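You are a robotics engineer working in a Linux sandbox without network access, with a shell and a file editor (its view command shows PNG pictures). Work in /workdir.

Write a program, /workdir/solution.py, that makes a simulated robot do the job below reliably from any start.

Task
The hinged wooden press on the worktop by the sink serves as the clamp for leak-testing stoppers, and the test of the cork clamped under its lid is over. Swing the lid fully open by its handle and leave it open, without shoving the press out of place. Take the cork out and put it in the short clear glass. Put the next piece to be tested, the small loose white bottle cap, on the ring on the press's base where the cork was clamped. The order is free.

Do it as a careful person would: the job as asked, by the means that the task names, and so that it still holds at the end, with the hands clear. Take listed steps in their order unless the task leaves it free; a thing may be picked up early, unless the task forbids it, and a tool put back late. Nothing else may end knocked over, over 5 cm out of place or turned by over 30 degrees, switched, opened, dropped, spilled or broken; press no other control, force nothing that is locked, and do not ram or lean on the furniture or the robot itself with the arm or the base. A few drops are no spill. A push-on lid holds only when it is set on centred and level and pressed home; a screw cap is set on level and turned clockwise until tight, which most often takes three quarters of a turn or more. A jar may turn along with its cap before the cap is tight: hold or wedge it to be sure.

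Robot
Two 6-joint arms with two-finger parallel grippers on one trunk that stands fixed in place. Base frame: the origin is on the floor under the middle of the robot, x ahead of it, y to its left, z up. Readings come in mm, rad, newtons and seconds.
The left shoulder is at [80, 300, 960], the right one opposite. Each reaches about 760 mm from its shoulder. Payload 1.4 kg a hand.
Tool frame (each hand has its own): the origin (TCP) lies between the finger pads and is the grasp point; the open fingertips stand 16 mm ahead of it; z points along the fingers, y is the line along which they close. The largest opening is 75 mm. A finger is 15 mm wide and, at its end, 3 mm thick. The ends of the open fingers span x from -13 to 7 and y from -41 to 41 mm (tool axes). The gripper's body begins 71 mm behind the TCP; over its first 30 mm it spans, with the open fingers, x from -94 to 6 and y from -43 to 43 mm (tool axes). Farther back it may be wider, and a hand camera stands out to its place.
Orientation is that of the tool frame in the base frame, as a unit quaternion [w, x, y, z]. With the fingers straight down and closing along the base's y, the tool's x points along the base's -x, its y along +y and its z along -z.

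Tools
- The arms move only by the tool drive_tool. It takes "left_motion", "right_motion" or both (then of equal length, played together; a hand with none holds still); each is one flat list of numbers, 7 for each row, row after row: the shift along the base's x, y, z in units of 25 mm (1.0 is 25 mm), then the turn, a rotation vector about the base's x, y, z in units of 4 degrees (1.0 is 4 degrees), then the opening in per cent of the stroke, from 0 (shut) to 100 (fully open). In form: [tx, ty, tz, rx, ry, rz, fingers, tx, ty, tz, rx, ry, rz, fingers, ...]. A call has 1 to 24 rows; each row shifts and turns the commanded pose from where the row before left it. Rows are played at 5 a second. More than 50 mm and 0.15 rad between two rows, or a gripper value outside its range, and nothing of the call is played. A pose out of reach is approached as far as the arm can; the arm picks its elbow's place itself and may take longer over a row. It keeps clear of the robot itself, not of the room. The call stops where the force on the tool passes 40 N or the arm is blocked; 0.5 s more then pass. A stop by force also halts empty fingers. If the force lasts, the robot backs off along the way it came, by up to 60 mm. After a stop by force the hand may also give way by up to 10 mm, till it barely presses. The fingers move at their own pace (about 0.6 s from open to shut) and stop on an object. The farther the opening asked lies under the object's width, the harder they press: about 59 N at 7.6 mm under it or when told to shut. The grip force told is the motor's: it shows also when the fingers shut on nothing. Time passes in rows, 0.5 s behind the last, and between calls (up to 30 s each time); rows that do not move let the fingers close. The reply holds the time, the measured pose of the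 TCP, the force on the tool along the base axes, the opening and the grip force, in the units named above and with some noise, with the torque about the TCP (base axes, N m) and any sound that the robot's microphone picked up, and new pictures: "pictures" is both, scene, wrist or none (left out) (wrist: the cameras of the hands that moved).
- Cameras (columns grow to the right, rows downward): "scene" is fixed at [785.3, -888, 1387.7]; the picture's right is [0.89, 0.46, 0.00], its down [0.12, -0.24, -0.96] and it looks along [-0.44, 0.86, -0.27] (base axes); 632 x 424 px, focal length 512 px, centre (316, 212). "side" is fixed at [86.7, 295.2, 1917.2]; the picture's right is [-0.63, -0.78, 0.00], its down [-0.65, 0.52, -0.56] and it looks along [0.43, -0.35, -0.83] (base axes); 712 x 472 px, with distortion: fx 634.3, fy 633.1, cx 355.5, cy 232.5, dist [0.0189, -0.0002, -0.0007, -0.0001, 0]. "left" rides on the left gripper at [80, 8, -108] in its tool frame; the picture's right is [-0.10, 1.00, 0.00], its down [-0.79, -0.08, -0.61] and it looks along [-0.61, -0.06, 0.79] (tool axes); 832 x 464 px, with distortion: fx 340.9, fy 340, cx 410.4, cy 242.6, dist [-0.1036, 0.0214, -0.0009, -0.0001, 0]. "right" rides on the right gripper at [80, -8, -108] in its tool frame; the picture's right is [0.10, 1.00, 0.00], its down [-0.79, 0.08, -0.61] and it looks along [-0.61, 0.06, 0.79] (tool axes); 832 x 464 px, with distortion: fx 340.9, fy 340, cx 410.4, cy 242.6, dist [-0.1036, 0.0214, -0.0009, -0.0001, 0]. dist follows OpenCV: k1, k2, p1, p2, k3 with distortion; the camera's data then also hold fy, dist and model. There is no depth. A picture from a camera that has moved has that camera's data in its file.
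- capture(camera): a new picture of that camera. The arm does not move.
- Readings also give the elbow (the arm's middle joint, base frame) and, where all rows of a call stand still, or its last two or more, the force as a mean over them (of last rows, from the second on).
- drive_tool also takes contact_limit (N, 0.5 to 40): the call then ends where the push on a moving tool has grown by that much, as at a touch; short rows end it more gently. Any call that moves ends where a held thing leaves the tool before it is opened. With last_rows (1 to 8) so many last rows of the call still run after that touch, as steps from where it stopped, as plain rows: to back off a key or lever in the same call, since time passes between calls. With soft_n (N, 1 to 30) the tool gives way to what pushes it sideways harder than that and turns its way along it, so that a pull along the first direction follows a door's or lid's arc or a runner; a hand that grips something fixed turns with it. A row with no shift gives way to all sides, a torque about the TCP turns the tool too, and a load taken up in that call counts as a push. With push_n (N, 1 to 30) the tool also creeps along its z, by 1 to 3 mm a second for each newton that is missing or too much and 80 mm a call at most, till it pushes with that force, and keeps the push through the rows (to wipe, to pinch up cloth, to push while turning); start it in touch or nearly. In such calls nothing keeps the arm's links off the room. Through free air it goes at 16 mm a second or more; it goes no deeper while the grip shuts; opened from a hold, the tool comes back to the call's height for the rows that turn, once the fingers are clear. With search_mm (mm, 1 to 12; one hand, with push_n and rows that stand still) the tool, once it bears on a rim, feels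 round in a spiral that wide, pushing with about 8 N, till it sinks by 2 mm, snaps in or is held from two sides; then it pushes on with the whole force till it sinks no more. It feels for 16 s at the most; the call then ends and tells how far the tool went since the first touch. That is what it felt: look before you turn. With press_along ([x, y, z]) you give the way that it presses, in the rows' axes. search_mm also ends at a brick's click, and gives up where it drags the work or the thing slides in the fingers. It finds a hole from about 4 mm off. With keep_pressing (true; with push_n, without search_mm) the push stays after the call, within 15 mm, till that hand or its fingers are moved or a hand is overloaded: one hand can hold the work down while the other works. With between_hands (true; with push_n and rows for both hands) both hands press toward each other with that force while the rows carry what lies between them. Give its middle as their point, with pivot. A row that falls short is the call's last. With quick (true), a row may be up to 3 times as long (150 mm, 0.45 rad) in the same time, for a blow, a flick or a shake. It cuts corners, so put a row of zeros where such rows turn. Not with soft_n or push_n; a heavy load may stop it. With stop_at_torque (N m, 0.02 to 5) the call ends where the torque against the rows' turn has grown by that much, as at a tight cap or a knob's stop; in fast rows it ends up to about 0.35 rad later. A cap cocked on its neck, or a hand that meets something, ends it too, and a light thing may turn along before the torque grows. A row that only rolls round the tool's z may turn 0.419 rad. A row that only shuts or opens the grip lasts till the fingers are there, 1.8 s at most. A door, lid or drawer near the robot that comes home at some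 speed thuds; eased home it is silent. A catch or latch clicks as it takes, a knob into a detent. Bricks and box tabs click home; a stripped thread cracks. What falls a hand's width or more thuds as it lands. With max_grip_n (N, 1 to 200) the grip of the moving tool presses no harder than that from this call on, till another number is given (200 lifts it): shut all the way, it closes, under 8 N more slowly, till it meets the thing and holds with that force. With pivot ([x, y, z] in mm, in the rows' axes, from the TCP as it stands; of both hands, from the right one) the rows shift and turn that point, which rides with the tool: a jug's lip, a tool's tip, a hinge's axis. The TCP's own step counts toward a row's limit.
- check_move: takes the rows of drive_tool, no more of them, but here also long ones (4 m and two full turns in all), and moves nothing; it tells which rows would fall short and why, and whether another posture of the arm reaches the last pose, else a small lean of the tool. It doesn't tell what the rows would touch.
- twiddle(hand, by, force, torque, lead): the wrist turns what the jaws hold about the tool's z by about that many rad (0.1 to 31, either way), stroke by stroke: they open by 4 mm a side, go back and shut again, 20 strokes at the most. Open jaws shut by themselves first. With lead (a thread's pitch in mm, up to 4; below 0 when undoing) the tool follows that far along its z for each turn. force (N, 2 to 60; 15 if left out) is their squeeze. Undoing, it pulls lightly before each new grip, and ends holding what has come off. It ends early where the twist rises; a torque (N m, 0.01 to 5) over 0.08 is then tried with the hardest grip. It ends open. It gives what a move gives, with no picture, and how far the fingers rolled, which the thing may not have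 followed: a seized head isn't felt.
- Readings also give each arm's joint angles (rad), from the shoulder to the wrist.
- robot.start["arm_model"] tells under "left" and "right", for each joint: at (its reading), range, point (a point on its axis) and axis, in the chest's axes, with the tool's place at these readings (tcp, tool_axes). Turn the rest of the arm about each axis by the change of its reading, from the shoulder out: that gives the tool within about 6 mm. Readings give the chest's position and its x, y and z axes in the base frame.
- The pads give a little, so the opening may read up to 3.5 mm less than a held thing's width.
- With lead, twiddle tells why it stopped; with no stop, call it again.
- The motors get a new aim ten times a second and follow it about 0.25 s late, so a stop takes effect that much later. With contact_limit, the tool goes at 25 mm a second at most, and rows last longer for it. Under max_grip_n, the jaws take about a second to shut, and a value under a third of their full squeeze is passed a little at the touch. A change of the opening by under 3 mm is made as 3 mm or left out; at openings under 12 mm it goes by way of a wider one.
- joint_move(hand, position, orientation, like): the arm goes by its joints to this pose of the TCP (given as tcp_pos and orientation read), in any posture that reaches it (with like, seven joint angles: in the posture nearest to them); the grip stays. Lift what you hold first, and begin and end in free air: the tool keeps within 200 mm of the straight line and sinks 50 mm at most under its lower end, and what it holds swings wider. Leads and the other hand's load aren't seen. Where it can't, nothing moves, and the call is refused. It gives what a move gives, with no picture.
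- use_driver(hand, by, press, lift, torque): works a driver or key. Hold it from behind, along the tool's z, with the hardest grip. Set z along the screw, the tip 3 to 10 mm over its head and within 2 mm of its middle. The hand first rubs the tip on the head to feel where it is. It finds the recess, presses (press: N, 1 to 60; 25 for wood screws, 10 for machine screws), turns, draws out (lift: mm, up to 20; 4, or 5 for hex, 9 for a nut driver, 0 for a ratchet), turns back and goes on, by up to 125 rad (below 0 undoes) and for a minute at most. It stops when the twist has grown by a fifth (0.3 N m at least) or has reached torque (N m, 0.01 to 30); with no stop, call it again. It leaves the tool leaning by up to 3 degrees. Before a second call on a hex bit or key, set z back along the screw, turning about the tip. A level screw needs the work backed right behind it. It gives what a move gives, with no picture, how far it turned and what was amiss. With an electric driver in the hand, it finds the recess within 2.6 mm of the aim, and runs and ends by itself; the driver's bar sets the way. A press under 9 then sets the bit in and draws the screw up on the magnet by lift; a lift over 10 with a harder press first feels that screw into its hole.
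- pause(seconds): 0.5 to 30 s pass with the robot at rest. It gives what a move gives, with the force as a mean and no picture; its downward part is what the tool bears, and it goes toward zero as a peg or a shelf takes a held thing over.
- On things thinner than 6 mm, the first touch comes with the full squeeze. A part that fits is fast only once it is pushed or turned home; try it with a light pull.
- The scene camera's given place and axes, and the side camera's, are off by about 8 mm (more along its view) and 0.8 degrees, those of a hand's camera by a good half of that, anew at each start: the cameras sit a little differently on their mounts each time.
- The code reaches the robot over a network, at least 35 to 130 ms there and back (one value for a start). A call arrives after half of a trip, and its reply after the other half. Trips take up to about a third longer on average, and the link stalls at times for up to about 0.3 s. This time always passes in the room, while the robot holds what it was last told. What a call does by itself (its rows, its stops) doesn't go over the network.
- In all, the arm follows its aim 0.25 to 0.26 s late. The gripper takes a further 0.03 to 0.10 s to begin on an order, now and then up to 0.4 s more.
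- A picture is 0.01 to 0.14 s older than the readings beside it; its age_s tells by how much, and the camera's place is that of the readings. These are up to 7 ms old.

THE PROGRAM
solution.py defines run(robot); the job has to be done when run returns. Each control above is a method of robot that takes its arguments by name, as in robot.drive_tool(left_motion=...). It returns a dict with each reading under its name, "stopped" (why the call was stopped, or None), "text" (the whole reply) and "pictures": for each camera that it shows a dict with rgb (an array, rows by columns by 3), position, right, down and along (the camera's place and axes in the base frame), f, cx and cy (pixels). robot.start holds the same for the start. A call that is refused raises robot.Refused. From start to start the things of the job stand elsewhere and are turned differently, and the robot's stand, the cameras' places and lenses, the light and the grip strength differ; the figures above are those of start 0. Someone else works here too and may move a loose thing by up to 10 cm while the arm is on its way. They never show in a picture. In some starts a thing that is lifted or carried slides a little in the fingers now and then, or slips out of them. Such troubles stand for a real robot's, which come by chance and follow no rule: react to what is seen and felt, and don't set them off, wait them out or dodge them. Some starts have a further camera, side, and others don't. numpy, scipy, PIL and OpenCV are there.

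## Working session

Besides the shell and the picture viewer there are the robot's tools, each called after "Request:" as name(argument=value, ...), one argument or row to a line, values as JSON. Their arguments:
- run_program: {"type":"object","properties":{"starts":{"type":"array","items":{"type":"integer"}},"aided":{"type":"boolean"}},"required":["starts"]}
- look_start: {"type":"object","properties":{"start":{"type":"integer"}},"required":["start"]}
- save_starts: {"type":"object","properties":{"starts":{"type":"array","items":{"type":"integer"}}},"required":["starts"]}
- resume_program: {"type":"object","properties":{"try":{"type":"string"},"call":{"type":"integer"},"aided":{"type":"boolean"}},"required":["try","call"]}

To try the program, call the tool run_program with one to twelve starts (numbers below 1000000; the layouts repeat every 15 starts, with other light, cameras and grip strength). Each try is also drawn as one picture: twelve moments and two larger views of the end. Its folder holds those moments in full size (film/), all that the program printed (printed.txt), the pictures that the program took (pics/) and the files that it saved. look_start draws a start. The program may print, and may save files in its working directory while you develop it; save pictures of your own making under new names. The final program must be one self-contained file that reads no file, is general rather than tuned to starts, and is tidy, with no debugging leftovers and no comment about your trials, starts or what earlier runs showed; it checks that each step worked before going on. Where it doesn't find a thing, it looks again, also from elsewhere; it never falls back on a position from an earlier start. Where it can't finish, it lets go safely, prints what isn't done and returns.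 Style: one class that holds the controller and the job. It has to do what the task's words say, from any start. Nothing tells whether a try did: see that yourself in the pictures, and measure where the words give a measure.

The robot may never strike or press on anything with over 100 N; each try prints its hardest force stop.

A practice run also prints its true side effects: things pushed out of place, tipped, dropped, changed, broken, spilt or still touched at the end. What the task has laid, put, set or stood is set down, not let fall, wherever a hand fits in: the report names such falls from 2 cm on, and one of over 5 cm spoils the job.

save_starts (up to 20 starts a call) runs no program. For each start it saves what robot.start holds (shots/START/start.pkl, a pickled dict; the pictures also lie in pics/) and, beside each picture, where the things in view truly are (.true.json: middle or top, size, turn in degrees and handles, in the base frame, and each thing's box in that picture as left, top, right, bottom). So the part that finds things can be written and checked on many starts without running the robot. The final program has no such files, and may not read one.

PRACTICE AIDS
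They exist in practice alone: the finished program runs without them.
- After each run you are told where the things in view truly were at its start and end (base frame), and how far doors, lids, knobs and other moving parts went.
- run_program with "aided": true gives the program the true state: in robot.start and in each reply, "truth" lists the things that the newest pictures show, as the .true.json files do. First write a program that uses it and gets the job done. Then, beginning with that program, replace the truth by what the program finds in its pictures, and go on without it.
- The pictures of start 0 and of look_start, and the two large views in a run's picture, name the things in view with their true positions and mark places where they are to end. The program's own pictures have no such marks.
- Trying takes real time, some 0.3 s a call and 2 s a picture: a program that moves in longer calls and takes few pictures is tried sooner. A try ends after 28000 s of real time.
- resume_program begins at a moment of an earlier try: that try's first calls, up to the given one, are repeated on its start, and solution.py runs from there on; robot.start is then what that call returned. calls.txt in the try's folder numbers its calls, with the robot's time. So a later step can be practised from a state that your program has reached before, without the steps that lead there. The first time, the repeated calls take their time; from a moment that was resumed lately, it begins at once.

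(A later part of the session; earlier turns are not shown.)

Request:
run_program(
  starts=[200,201,202,203,204,205,206,207,208,209,210,211],
)

```text
start 200: the program ran to its end; ended at 118 s after 72 calls; force stops 0; side effects: none; picture: runs/022_start200/film.png
truly, at the start (base frame, mm): plantain press lid middle [591.0, 6.0, 994.0], turned to 14.5 degrees (shut 0.0, open 112.0); bottle cork middle [597.0, 10.0, 963.0], turned -90.0 degrees; rum glass middle [491.0, 206.0, 958.0], turned -81.0 degrees; lid middle [520.0, -250.0, 928.0], turned -90.0 degrees; ring on the plantain press top [597.0, 10.0, 948.0], turned 120.0 degrees; cutlery cupboard left drawer middle [519.0, 230.0, 765.0], slid to 0.0 (shut 0.0, open 420.0); plantain press middle [562.0, -11.0, 948.0], turned -60.0 degrees
truly, at the end (base frame, mm): plantain press lid middle [720.0, 81.0, 1050.0], turned to 112.0 degrees (shut 0.0, open 112.0); bottle cork middle [490.0, 207.0, 944.0], turned -73.0 degrees; rum glass middle [492.0, 206.0, 958.0], turned -80.0 degrees; lid middle [598.0, 11.0, 956.0], turned -66.0 degrees; ring on the plantain press top [597.0, 10.0, 948.0], turned 120.0 degrees; plantain press middle [562.0, -11.0, 948.0], turned -60.0 degrees; cutlery cupboard left drawer middle [519.0, 230.0, 765.0], slid to 0.0 (shut 0.0, open 420.0)
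truly, parts that move: plantain press lid turns from 0 (shut) to 112 (open) degrees: 14.5 at the start, 14.5 to 112 on the way, 112 at the end; cutlery cupboard left drawer slides from 0 (shut) to 420 (open) mm: 0 at the start, 0 to 0 on the way, 0 at the end; cutlery cupboard right drawer slides from 0 (shut) to 420 (open) mm: 0 at the start, 0 to 0 on the way, 0 at the end; spray bottle trigger turns from 0 (shut) to 20 (open) degrees: -0 at the start, -0 to -0 on the way, -0 at the end
Done.

start 201: the program ran to its end; ended at 126 s after 73 calls; force stops 0; side effects: none; picture: runs/022_start201/film.png
truly, at the start (base frame, mm): plantain press lid middle [591.0, 6.0, 994.0], turned to 14.5 degrees (shut 0.0, open 112.0); bottle cork middle [597.0, 10.0, 963.0], turned -90.0 degrees; rum glass middle [423.0, 195.0, 958.0], turned 72.0 degrees; lid middle [520.0, -250.0, 928.0], turned -90.0 degrees; ring on the plantain press top [597.0, 10.0, 948.0], turned 120.0 degrees; cutlery cupboard left drawer middle [519.0, 230.0, 765.0], slid to 0.0 (shut 0.0, open 420.0); plantain press middle [562.0, -11.0, 948.0], turned -60.0 degrees
truly, at the end (base frame, mm): plantain press lid middle [720.0, 81.0, 1050.0], turned to 112.0 degrees (shut 0.0, open 112.0); rum glass middle [423.0, 195.0, 958.0], turned 71.0 degrees; lid middle [597.0, 10.0, 956.0], turned -67.0 degrees; ring on the plantain press top [597.0, 10.0, 948.0], turned 120.0 degrees; plantain press middle [562.0, -10.0, 948.0], turned -60.0 degrees; cutlery cupboard left drawer middle [519.0, 230.0, 765.0], slid to 0.0 (shut 0.0, open 420.0); cutlery cupboard right drawer middle [519.0, -214.0, 765.0], slid to 0.0 (shut 0.0, open 420.0)
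truly, parts that move: plantain press lid turns from 0 (shut) to 112 (open) degrees: 14.5 at the start, 14.5 to 112 on the way, 112 at the end; cutlery cupboard left drawer slides from 0 (shut) to 420 (open) mm: 0 at the start, 0 to 0 on the way, 0 at the end; cutlery cupboard right drawer slides from 0 (shut) to 420 (open) mm: 0 at the start, 0 to 0 on the way, 0 at the end; spray bottle trigger turns from 0 (shut) to 20 (open) degrees: -0 at the start, -0 to -0 on the way, -0 at the end
Done.

start 202: the program ran to its end; ended at 142 s after 83 calls; force stops 0; side effects: none; picture: runs/022_start202/film.png
truly, at the start (base frame, mm): plantain press lid middle [591.0, 6.0, 994.0], turned to 14.5 degrees (shut 0.0, open 112.0); bottle cork middle [597.0, 10.0, 963.0], turned -90.0 degrees; rum glass middle [492.0, 214.0, 958.0], turned 38.0 degrees; lid middle [520.0, -250.0, 928.0], turned -90.0 degrees; ring on the plantain press top [597.0, 10.0, 948.0], turned 120.0 degrees; cutlery cupboard left drawer middle [519.0, 230.0, 765.0], slid to 0.0 (shut 0.0, open 420.0); plantain press middle [562.0, -11.0, 948.0], turned -60.0 degrees
truly, at the end (base frame, mm): plantain press lid middle [720.0, 81.0, 1050.0], turned to 112.0 degrees (shut 0.0, open 112.0); rum glass middle [511.0, 162.0, 958.0], turned 42.0 degrees; lid middle [599.0, 9.0, 956.0], turned -67.0 degrees; ring on the plantain press top [597.0, 10.0, 948.0], turned 120.0 degrees; plantain press middle [562.0, -11.0, 948.0], turned -60.0 degrees; cutlery cupboard left drawer middle [519.0, 230.0, 765.0], slid to 0.0 (shut 0.0, open 420.0); cutlery cupboard right drawer middle [519.0, -214.0, 765.0], slid to 0.0 (shut 0.0, open 420.0)
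truly, parts that move: plantain press lid turns from 0 (shut) to 112 (open) degrees: 14.5 at the start, 14.5 to 112 on the way, 112 at the end; cutlery cupboard left drawer slides from 0 (shut) to 420 (open) mm: 0 at the start, 0 to 0 on the way, 0 at the end; cutlery cupboard right drawer slides from 0 (shut) to 420 (open) mm: 0 at the start, 0 to 0 on the way, 0 at the end; spray bottle trigger turns from 0 (shut) to 20 (open) degrees: -0 at the start, -0 to -0 on the way, -0 at the end
Done.

start 203: the program ran to its end; ended at 331 s after 105 calls; force stops 0; side effects: none; picture: runs/022_start203/film.png
truly, at the start (base frame, mm): plantain press lid middle [591.0, 6.0, 994.0], turned to 14.5 degrees (shut 0.0, open 112.0); bottle cork middle [597.0, 10.0, 963.0], turned -90.0 degrees; rum glass middle [441.0, 268.0, 958.0], turned -97.0 degrees; lid middle [520.0, -250.0, 928.0], turned -90.0 degrees; ring on the plantain press top [597.0, 10.0, 948.0], turned 120.0 degrees; cutlery cupboard left drawer middle [519.0, 230.0, 765.0], slid to 0.0 (shut 0.0, open 420.0); plantain press middle [562.0, -11.0, 948.0], turned -60.0 degrees
truly, at the end (base frame, mm): plantain press lid middle [720.0, 81.0, 1050.0], turned to 112.0 degrees (shut 0.0, open 112.0); rum glass middle [441.0, 268.0, 958.0], turned -97.0 degrees; lid middle [599.0, 13.0, 956.0], turned -71.0 degrees; ring on the plantain press top [597.0, 10.0, 948.0], turned 120.0 degrees; cutlery cupboard left drawer middle [519.0, 230.0, 765.0], slid to 0.0 (shut 0.0, open 420.0); plantain press middle [562.0, -11.0, 948.0], turned -60.0 degrees; cutlery cupboard right drawer middle [519.0, -214.0, 765.0], slid to 0.0 (shut 0.0, open 420.0)
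truly, parts that move: plantain press lid turns from 0 (shut) to 112 (open) degrees: 14.5 at the start, 14.5 to 112 on the way, 112 at the end; cutlery cupboard left drawer slides from 0 (shut) to 420 (open) mm: 0 at the start, 0 to 0 on the way, 0 at the end; cutlery cupboard right drawer slides from 0 (shut) to 420 (open) mm: 0 at the start, 0 to 0 on the way, 0 at the end; spray bottle trigger turns from 0 (shut) to 20 (open) degrees: -0 at the start, -0 to -0 on the way, -0 at the end
Done.

start 204: the program ran to its end; ended at 233 s after 93 calls; force stops 0; side effects: none; picture: runs/022_start204/film.png
truly, at the start (base frame, mm): plantain press lid middle [591.0, 6.0, 994.0], turned to 14.5 degrees (shut 0.0, open 112.0); bottle cork middle [597.0, 10.0, 963.0], turned -90.0 degrees; rum glass middle [364.0, 222.0, 958.0], turned 20.0 degrees; lid middle [520.0, -250.0, 928.0], turned -90.0 degrees; ring on the plantain press top [597.0, 10.0, 948.0], turned 120.0 degrees; cutlery cupboard left drawer middle [519.0, 230.0, 765.0], slid to 0.0 (shut 0.0, open 420.0); plantain press middle [562.0, -11.0, 948.0], turned -60.0 degrees
truly, at the end (base frame, mm): plantain press lid middle [720.0, 81.0, 1050.0], turned to 112.0 degrees (shut 0.0, open 112.0); rum glass middle [364.0, 222.0, 958.0], turned 20.0 degrees; lid middle [596.0, 10.0, 956.0], turned -70.0 degrees; ring on the plantain press top [597.0, 10.0, 948.0], turned 120.0 degrees; plantain press middle [562.0, -10.0, 948.0], turned -60.0 degrees; cutlery cupboard left drawer middle [519.0, 230.0, 765.0], slid to 0.0 (shut 0.0, open 420.0)
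truly, parts that move: plantain press lid turns from 0 (shut) to 112 (open) degrees: 14.5 at the start, 14.5 to 112 on the way, 112 at the end; cutlery cupboard left drawer slides from 0 (shut) to 420 (open) mm: 0 at the start, 0 to 0 on the way, 0 at the end; cutlery cupboard right drawer slides from 0 (shut) to 420 (open) mm: 0 at the start, 0 to 0 on the way, 0 at the end; spray bottle trigger turns from 0 (shut) to 20 (open) degrees: -0 at the start, -0 to -0 on the way, -0 at the end
Done.

start 205: the program ran to its end; ended at 128 s after 75 calls; force stops 0; side effects: none; picture: runs/022_start205/film.png
truly, at the start (base frame, mm): plantain press lid middle [591.0, 6.0, 994.0], turned to 14.5 degrees (shut 0.0, open 112.0); bottle cork middle [597.0, 10.0, 963.0], turned -90.0 degrees; rum glass middle [524.0, 213.0, 958.0], turned -177.0 degrees; lid middle [520.0, -250.0, 928.0], turned -90.0 degrees; ring on the plantain press top [597.0, 10.0, 948.0], turned 120.0 degrees; cutlery cupboard left drawer middle [519.0, 230.0, 765.0], slid to 0.0 (shut 0.0, open 420.0); plantain press middle [562.0, -11.0, 948.0], turned -60.0 degrees
truly, at the end (base frame, mm): plantain press lid middle [720.0, 81.0, 1050.0], turned to 112.0 degrees (shut 0.0, open 112.0); bottle cork middle [530.0, 213.0, 944.0], turned -71.0 degrees; rum glass middle [524.0, 213.0, 958.0], turned -177.0 degrees; lid middle [596.0, 10.0, 956.0], turned -66.0 degrees; ring on the plantain press top [597.0, 10.0, 948.0], turned 120.0 degrees; plantain press middle [562.0, -10.0, 948.0], turned -60.0 degrees; cutlery cupboard left drawer middle [519.0, 230.0, 765.0], slid to 0.0 (shut 0.0, open 420.0)
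truly, parts that move: plantain press lid turns from 0 (shut) to 112 (open) degrees: 14.5 at the start, 14.5 to 112 on the way, 112 at the end; cutlery cupboard left drawer slides from 0 (shut) to 420 (open) mm: 0 at the start, 0 to 0 on the way, 0 at the end; cutlery cupboard right drawer slides from 0 (shut) to 420 (open) mm: 0 at the start, 0 to 0 on the way, 0 at the end; spray bottle trigger turns from 0 (shut) to 20 (open) degrees: -0 at the start, -0 to -0 on the way, -0 at the end
Done.

start 206: the program ran to its end; ended at 119 s after 72 calls; force stops 0; side effects: none; picture: runs/022_start206/film.png
truly, at the start (base frame, mm): plantain press lid middle [591.0, 6.0, 994.0], turned to 14.5 degrees (shut 0.0, open 112.0); bottle cork middle [597.0, 10.0, 963.0], turned -90.0 degrees; rum glass middle [441.0, 224.0, 958.0], turned 109.0 degrees; lid middle [520.0, -250.0, 928.0], turned -90.0 degrees; ring on the plantain press top [597.0, 10.0, 948.0], turned 120.0 degrees; cutlery cupboard left drawer middle [519.0, 230.0, 765.0], slid to 0.0 (shut 0.0, open 420.0); plantain press middle [562.0, -11.0, 948.0], turned -60.0 degrees
truly, at the end (base frame, mm): plantain press lid middle [720.0, 81.0, 1050.0], turned to 112.0 degrees (shut 0.0, open 112.0); rum glass middle [441.0, 224.0, 958.0], turned 109.0 degrees; lid middle [596.0, 10.0, 956.0], turned -66.0 degrees; ring on the plantain press top [597.0, 10.0, 948.0], turned 120.0 degrees; plantain press middle [562.0, -11.0, 948.0], turned -60.0 degrees; cutlery cupboard right drawer middle [519.0, -214.0, 765.0], slid to 0.0 (shut 0.0, open 420.0); cutlery cupboard left drawer middle [519.0, 230.0, 765.0], slid to 0.0 (shut 0.0, open 420.0)
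truly, parts that move: plantain press lid turns from 0 (shut) to 112 (open) degrees: 14.5 at the start, 14.5 to 112 on the way, 112 at the end; cutlery cupboard left drawer slides from 0 (shut) to 420 (open) mm: 0 at the start, 0 to 0 on the way, 0 at the end; cutlery cupboard right drawer slides from 0 (shut) to 420 (open) mm: 0 at the start, 0 to 0 on the way, 0 at the end; spray bottle trigger turns from 0 (shut) to 20 (open) degrees: -0 at the start, -0 to -0 on the way, -0 at the end
Done.

start 207: the program ran to its end; ended at 125 s after 73 calls; force stops 0; side effects: none; picture: runs/022_start207/film.png
truly, at the start (base frame, mm): plantain press lid middle [591.0, 56.0, 994.0], turned to 14.5 degrees (shut 0.0, open 112.0); bottle cork middle [597.0, 60.0, 963.0], turned -90.0 degrees; rum glass middle [387.0, 273.0, 958.0], turned 32.0 degrees; lid middle [520.0, -200.0, 928.0], turned -90.0 degrees; ring on the plantain press top [597.0, 60.0, 948.0], turned 120.0 degrees; cutlery cupboard left drawer middle [519.0, 280.0, 765.0], slid to 0.0 (shut 0.0, open 420.0); plantain press middle [562.0, 39.0, 948.0], turned -60.0 degrees
truly, at the end (base frame, mm): plantain press lid middle [720.0, 131.0, 1050.0], turned to 112.0 degrees (shut 0.0, open 112.0); rum glass middle [387.0, 273.0, 958.0], turned 32.0 degrees; lid middle [598.0, 60.0, 956.0], turned -69.0 degrees; ring on the plantain press top [597.0, 60.0, 948.0], turned 120.0 degrees; plantain press middle [562.0, 40.0, 948.0], turned -60.0 degrees; cutlery cupboard left drawer middle [519.0, 280.0, 765.0], slid to 0.0 (shut 0.0, open 420.0); cutlery cupboard right drawer middle [519.0, -164.0, 765.0], slid to 0.0 (shut 0.0, open 420.0)
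truly, parts that move: plantain press lid turns from 0 (shut) to 112 (open) degrees: 14.5 at the start, 14.5 to 112 on the way, 112 at the end; cutlery cupboard left drawer slides from 0 (shut) to 420 (open) mm: 0 at the start, 0 to 0 on the way, 0 at the end; cutlery cupboard right drawer slides from 0 (shut) to 420 (open) mm: 0 at the start, 0 to 0 on the way, 0 at the end; spray bottle trigger turns from 0 (shut) to 20 (open) degrees: -0 at the start, -0 to -0 on the way, -0 at the end
Done.

start 208: the program ran to its end; ended at 1193 s after 237 calls; force stops 0; side effects: none; picture: runs/022_start208/film.png
truly, at the start (base frame, mm): plantain press lid middle [591.0, 6.0, 994.0], turned to 14.5 degrees (shut 0.0, open 112.0); bottle cork middle [597.0, 10.0, 963.0], turned -90.0 degrees; rum glass middle [386.0, 262.0, 958.0], turned 63.0 degrees; lid middle [520.0, -250.0, 928.0], turned -90.0 degrees; ring on the plantain press top [597.0, 10.0, 948.0], turned 120.0 degrees; cutlery cupboard left drawer middle [519.0, 230.0, 765.0], slid to 0.0 (shut 0.0, open 420.0); plantain press middle [562.0, -11.0, 948.0], turned -60.0 degrees
truly, at the end (base frame, mm): plantain press lid middle [720.0, 81.0, 1050.0], turned to 112.0 degrees (shut 0.0, open 112.0); bottle cork middle [625.0, 18.0, 963.0], turned -93.0 degrees; rum glass middle [386.0, 262.0, 958.0], turned 63.0 degrees; lid middle [598.0, 11.0, 956.0], turned -66.0 degrees; ring on the plantain press top [597.0, 9.0, 948.0], turned 120.0 degrees; plantain press middle [562.0, -11.0, 948.0], turned -60.0 degrees; cutlery cupboard left drawer middle [519.0, 230.0, 765.0], slid to 0.0 (shut 0.0, open 420.0)
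truly, parts that move: plantain press lid turns from 0 (shut) to 112 (open) degrees: 14.5 at the start, 14.5 to 112 on the way, 112 at the end; cutlery cupboard left drawer slides from 0 (shut) to 420 (open) mm: 0 at the start, 0 to 0 on the way, 0 at the end; cutlery cupboard right drawer slides from 0 (shut) to 420 (open) mm: 0 at the start, 0 to 0 on the way, 0 at the end; spray bottle trigger turns from 0 (shut) to 20 (open) degrees: -0 at the start, -0 to -0 on the way, -0 at the end
Setback: the fingers missed the cork
Setback: the fingers missed the cork
Setback: the fingers missed the cork
Setback: the fingers missed the cork
Setback: the cork is not where it was
Setback: the cork is not where it was
Setback: the cork is not where it was
Not done: the cork is not in the glass

start 209: the program ran to its end; ended at 132 s after 78 calls; force stops 0; side effects: none; picture: runs/022_start209/film.png
truly, at the start (base frame, mm): plantain press lid middle [591.0, 6.0, 994.0], turned to 14.5 degrees (shut 0.0, open 112.0); bottle cork middle [597.0, 10.0, 963.0], turned -90.0 degrees; rum glass middle [561.0, 257.0, 958.0], turned 0.0 degrees; lid middle [520.0, -250.0, 928.0], turned -90.0 degrees; ring on the plantain press top [597.0, 10.0, 948.0], turned 120.0 degrees; cutlery cupboard left drawer middle [519.0, 230.0, 765.0], slid to 0.0 (shut 0.0, open 420.0); plantain press middle [562.0, -11.0, 948.0], turned -60.0 degrees
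truly, at the end (base frame, mm): plantain press lid middle [720.0, 81.0, 1050.0], turned to 112.0 degrees (shut 0.0, open 112.0); bottle cork middle [563.0, 258.0, 944.0], turned -44.0 degrees; rum glass middle [561.0, 257.0, 958.0], turned 0.0 degrees; lid middle [597.0, 10.0, 956.0], turned -72.0 degrees; ring on the plantain press top [597.0, 10.0, 948.0], turned 120.0 degrees; plantain press middle [562.0, -10.0, 948.0], turned -60.0 degrees; cutlery cupboard right drawer middle [519.0, -214.0, 765.0], slid to 0.0 (shut 0.0, open 420.0); cutlery cupboard left drawer middle [519.0, 230.0, 765.0], slid to 0.0 (shut 0.0, open 420.0)
truly, parts that move: plantain press lid turns from 0 (shut) to 112 (open) degrees: 14.5 at the start, 14.5 to 112 on the way, 112 at the end; cutlery cupboard left drawer slides from 0 (shut) to 420 (open) mm: 0 at the start, 0 to 0 on the way, 0 at the end; cutlery cupboard right drawer slides from 0 (shut) to 420 (open) mm: 0 at the start, 0 to 0 on the way, 0 at the end; spray bottle trigger turns from 0 (shut) to 20 (open) degrees: -0 at the start, -0 to -0 on the way, -0 at the end
Setback: the cork stands elsewhere
Done.

start 210: the program ran to its end; ended at 123 s after 75 calls; force stops 0; side effects: none; picture: runs/022_start210/film.png
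truly, at the start (base frame, mm): plantain press lid middle [591.0, 6.0, 994.0], turned to 14.5 degrees (shut 0.0, open 112.0); bottle cork middle [597.0, 10.0, 963.0], turned -90.0 degrees; rum glass middle [385.0, 236.0, 958.0], turned -137.0 degrees; lid middle [520.0, -250.0, 928.0], turned -90.0 degrees; ring on the plantain press top [597.0, 10.0, 948.0], turned 120.0 degrees; cutlery cupboard left drawer middle [519.0, 230.0, 765.0], slid to 0.0 (shut 0.0, open 420.0); plantain press middle [562.0, -11.0, 948.0], turned -60.0 degrees
truly, at the end (base frame, mm): plantain press lid middle [720.0, 81.0, 1050.0], turned to 112.0 degrees (shut 0.0, open 112.0); rum glass middle [385.0, 236.0, 958.0], turned -137.0 degrees; lid middle [594.0, 7.0, 956.0], turned -67.0 degrees; ring on the plantain press top [597.0, 10.0, 948.0], turned 120.0 degrees; plantain press middle [562.0, -10.0, 948.0], turned -60.0 degrees; cutlery cupboard left drawer middle [519.0, 230.0, 765.0], slid to 0.0 (shut 0.0, open 420.0); cutlery cupboard right drawer middle [519.0, -214.0, 765.0], slid to 0.0 (shut 0.0, open 420.0)
truly, parts that move: plantain press lid turns from 0 (shut) to 112 (open) degrees: 14.5 at the start, 14.5 to 112 on the way, 112 at the end; cutlery cupboard left drawer slides from 0 (shut) to 420 (open) mm: 0 at the start, 0 to 0 on the way, 0 at the end; cutlery cupboard right drawer slides from 0 (shut) to 420 (open) mm: 0 at the start, 0 to 0 on the way, 0 at the end; spray bottle trigger turns from 0 (shut) to 20 (open) degrees: -0 at the start, -0 to -0 on the way, -0 at the end
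Done.

start 211: the program ran to its end; ended at 121 s after 72 calls; force stops 0; side effects: none; picture: runs/022_start211/film.png
truly, at the start (base frame, mm): plantain press lid middle [591.0, 6.0, 994.0], turned to 14.5 degrees (shut 0.0, open 112.0); bottle cork middle [597.0, 10.0, 963.0], turned -90.0 degrees; rum glass middle [495.0, 265.0, 958.0], turned -39.0 degrees; lid middle [520.0, -250.0, 928.0], turned -90.0 degrees; ring on the plantain press top [597.0, 10.0, 948.0], turned 120.0 degrees; cutlery cupboard left drawer middle [519.0, 230.0, 765.0], slid to 0.0 (shut 0.0, open 420.0); plantain press middle [562.0, -11.0, 948.0], turned -60.0 degrees
truly, at the end (base frame, mm): plantain press lid middle [720.0, 81.0, 1050.0], turned to 112.0 degrees (shut 0.0, open 112.0); rum glass middle [495.0, 264.0, 958.0], turned -38.0 degrees; lid middle [599.0, 10.0, 956.0], turned -67.0 degrees; ring on the plantain press top [597.0, 10.0, 948.0], turned 120.0 degrees; plantain press middle [562.0, -11.0, 948.0], turned -60.0 degrees; cutlery cupboard left drawer middle [519.0, 230.0, 765.0], slid to 0.0 (shut 0.0, open 420.0); cutlery cupboard right drawer middle [519.0, -214.0, 765.0], slid to 0.0 (shut 0.0, open 420.0)
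truly, parts that move: plantain press lid turns from 0 (shut) to 112 (open) degrees: 14.5 at the start, 14.5 to 112 on the way, 112 at the end; cutlery cupboard left drawer slides from 0 (shut) to 420 (open) mm: 0 at the start, 0 to 0 on the way, 0 at the end; cutlery cupboard right drawer slides from 0 (shut) to 420 (open) mm: 0 at the start, 0 to 0 on the way, 0 at the end; spray bottle trigger turns from 0 (shut) to 20 (open) degrees: -0 at the start, -0 to -0 on the way, -0 at the end
Done.
```

```bash
cd /workdir; ls; ls runs | tail -20; cat runs/022_start208/printed.txt; wc -l src/*; ls runs/022_start208 runs/022_start208/pics
```

```text
dev
dev_list.py
pics
runs
shots
solution.py
src
start0
021_start71
021_start73
021_start74
021_start75
021_start76
021_start77
021_start78
021_start79
022_start200
022_start201
022_start202
022_start203
022_start204
022_start205
022_start206
022_start207
022_start208
022_start209
022_start210
022_start211
Setback: the fingers missed the cork
Setback: the fingers missed the cork
Setback: the fingers missed the cork
Setback: the fingers missed the cork
Setback: the cork is not where it was
Setback: the cork is not where it was
Setback: the cork is not where it was
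Not done: the cork is not in the glass
  273 src/a_geometry.py
  270 src/b_view.py
  107 src/c_arm.py
  659 src/d_job.py
 1309 total
runs/022_start208:
calls.txt
film
film.png
pics
printed.txt
solution.py

runs/022_start208/pics:
000_left.json
000_left.png
000_right.json
000_right.png
000_scene.json
000_scene.png
000_side.json
000_side.png
004_scene.json
004_scene.png
005_side.json
005_side.png
006_left.json
006_left.png
008_right.json
008_right.png
012_left.json
012_left.png
015_left.json
015_left.png
017_left.json
017_left.png
032_left.json
032_left.png
035_left.json
035_left.png
038_left.json
038_left.png
040_left.json
040_left.png
042_left.json
042_left.png
045_left.json
045_left.png
052_left.json
052_left.png
054_left.json
054_left.png
057_left.json
057_left.png
059_left.json
059_left.png
061_left.json
061_left.png
064_left.json
064_left.png
070_left.json
070_left.png
073_left.json
073_left.png
076_left.json
076_left.png
079_left.json
079_left.png
082_left.json
082_left.png
084_left.json
084_left.png
086_left.json
086_left.png
088_left.json
088_left.png
094_left.json
094_left.png
097_left.json
097_left.png
100_left.json
100_left.png
103_left.json
103_left.png
106_left.json
106_left.png
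109_left.json
109_left.png
112_left.json
112_left.png
115_left.json
115_left.png
117_left.json
117_left.png
119_left.json
119_left.png
122_left.json
122_left.png
128_left.json
128_left.png
130_left.json
130_left.png
133_left.json
133_left.png
136_left.json
136_left.png
138_left.json
138_left.png
141_left.json
141_left.png
143_left.json
143_left.png
146_left.json
146_left.png
148_left.json
148_left.png
151_left.json
151_left.png
154_right.json
154_right.png
157_right.json
157_right.png
160_left.json
160_left.png
163_left.json
163_left.png
166_right.json
166_right.png
169_right.json
169_right.png
172_left.json
172_left.png
175_left.json
175_left.png
177_left.json
177_left.png
180_left.json
180_left.png
182_left.json
182_left.png
185_left.json
185_left.png
187_left.json
187_left.png
189_left.json
189_left.png
192_left.json
192_left.png
194_left.json
194_left.png
196_left.json
196_left.png
200_right.json
200_right.png
202_right.json
202_right.png
206_left.json
206_left.png
208_left.json
208_left.png
211_right.json
211_right.png
214_right.json
214_right.png
216_right.json
216_right.png
219_right.json
219_right.png
221_right.json
221_right.png
225_left.json
225_left.png
227_left.json
227_left.png
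229_left.json
229_left.png
232_left.json
232_left.png
234_left.json
234_left.png
236_left.json
236_left.png
239_left.json
239_left.png
241_left.json
241_left.png
244_right.json
244_right.png
247_right.json
247_right.png
250_left.json
250_left.png
252_left.json
252_left.png
255_right.json
255_right.png
258_right.json
258_right.png
260_right.json
260_right.png
263_right.json
263_right.png
265_right.json
265_right.png
267_right.json
267_right.png
270_right.json
270_right.png
275_right.json
275_right.png
277_right.json
277_right.png
279_right.json
279_right.png
284_right.json
284_right.png
```

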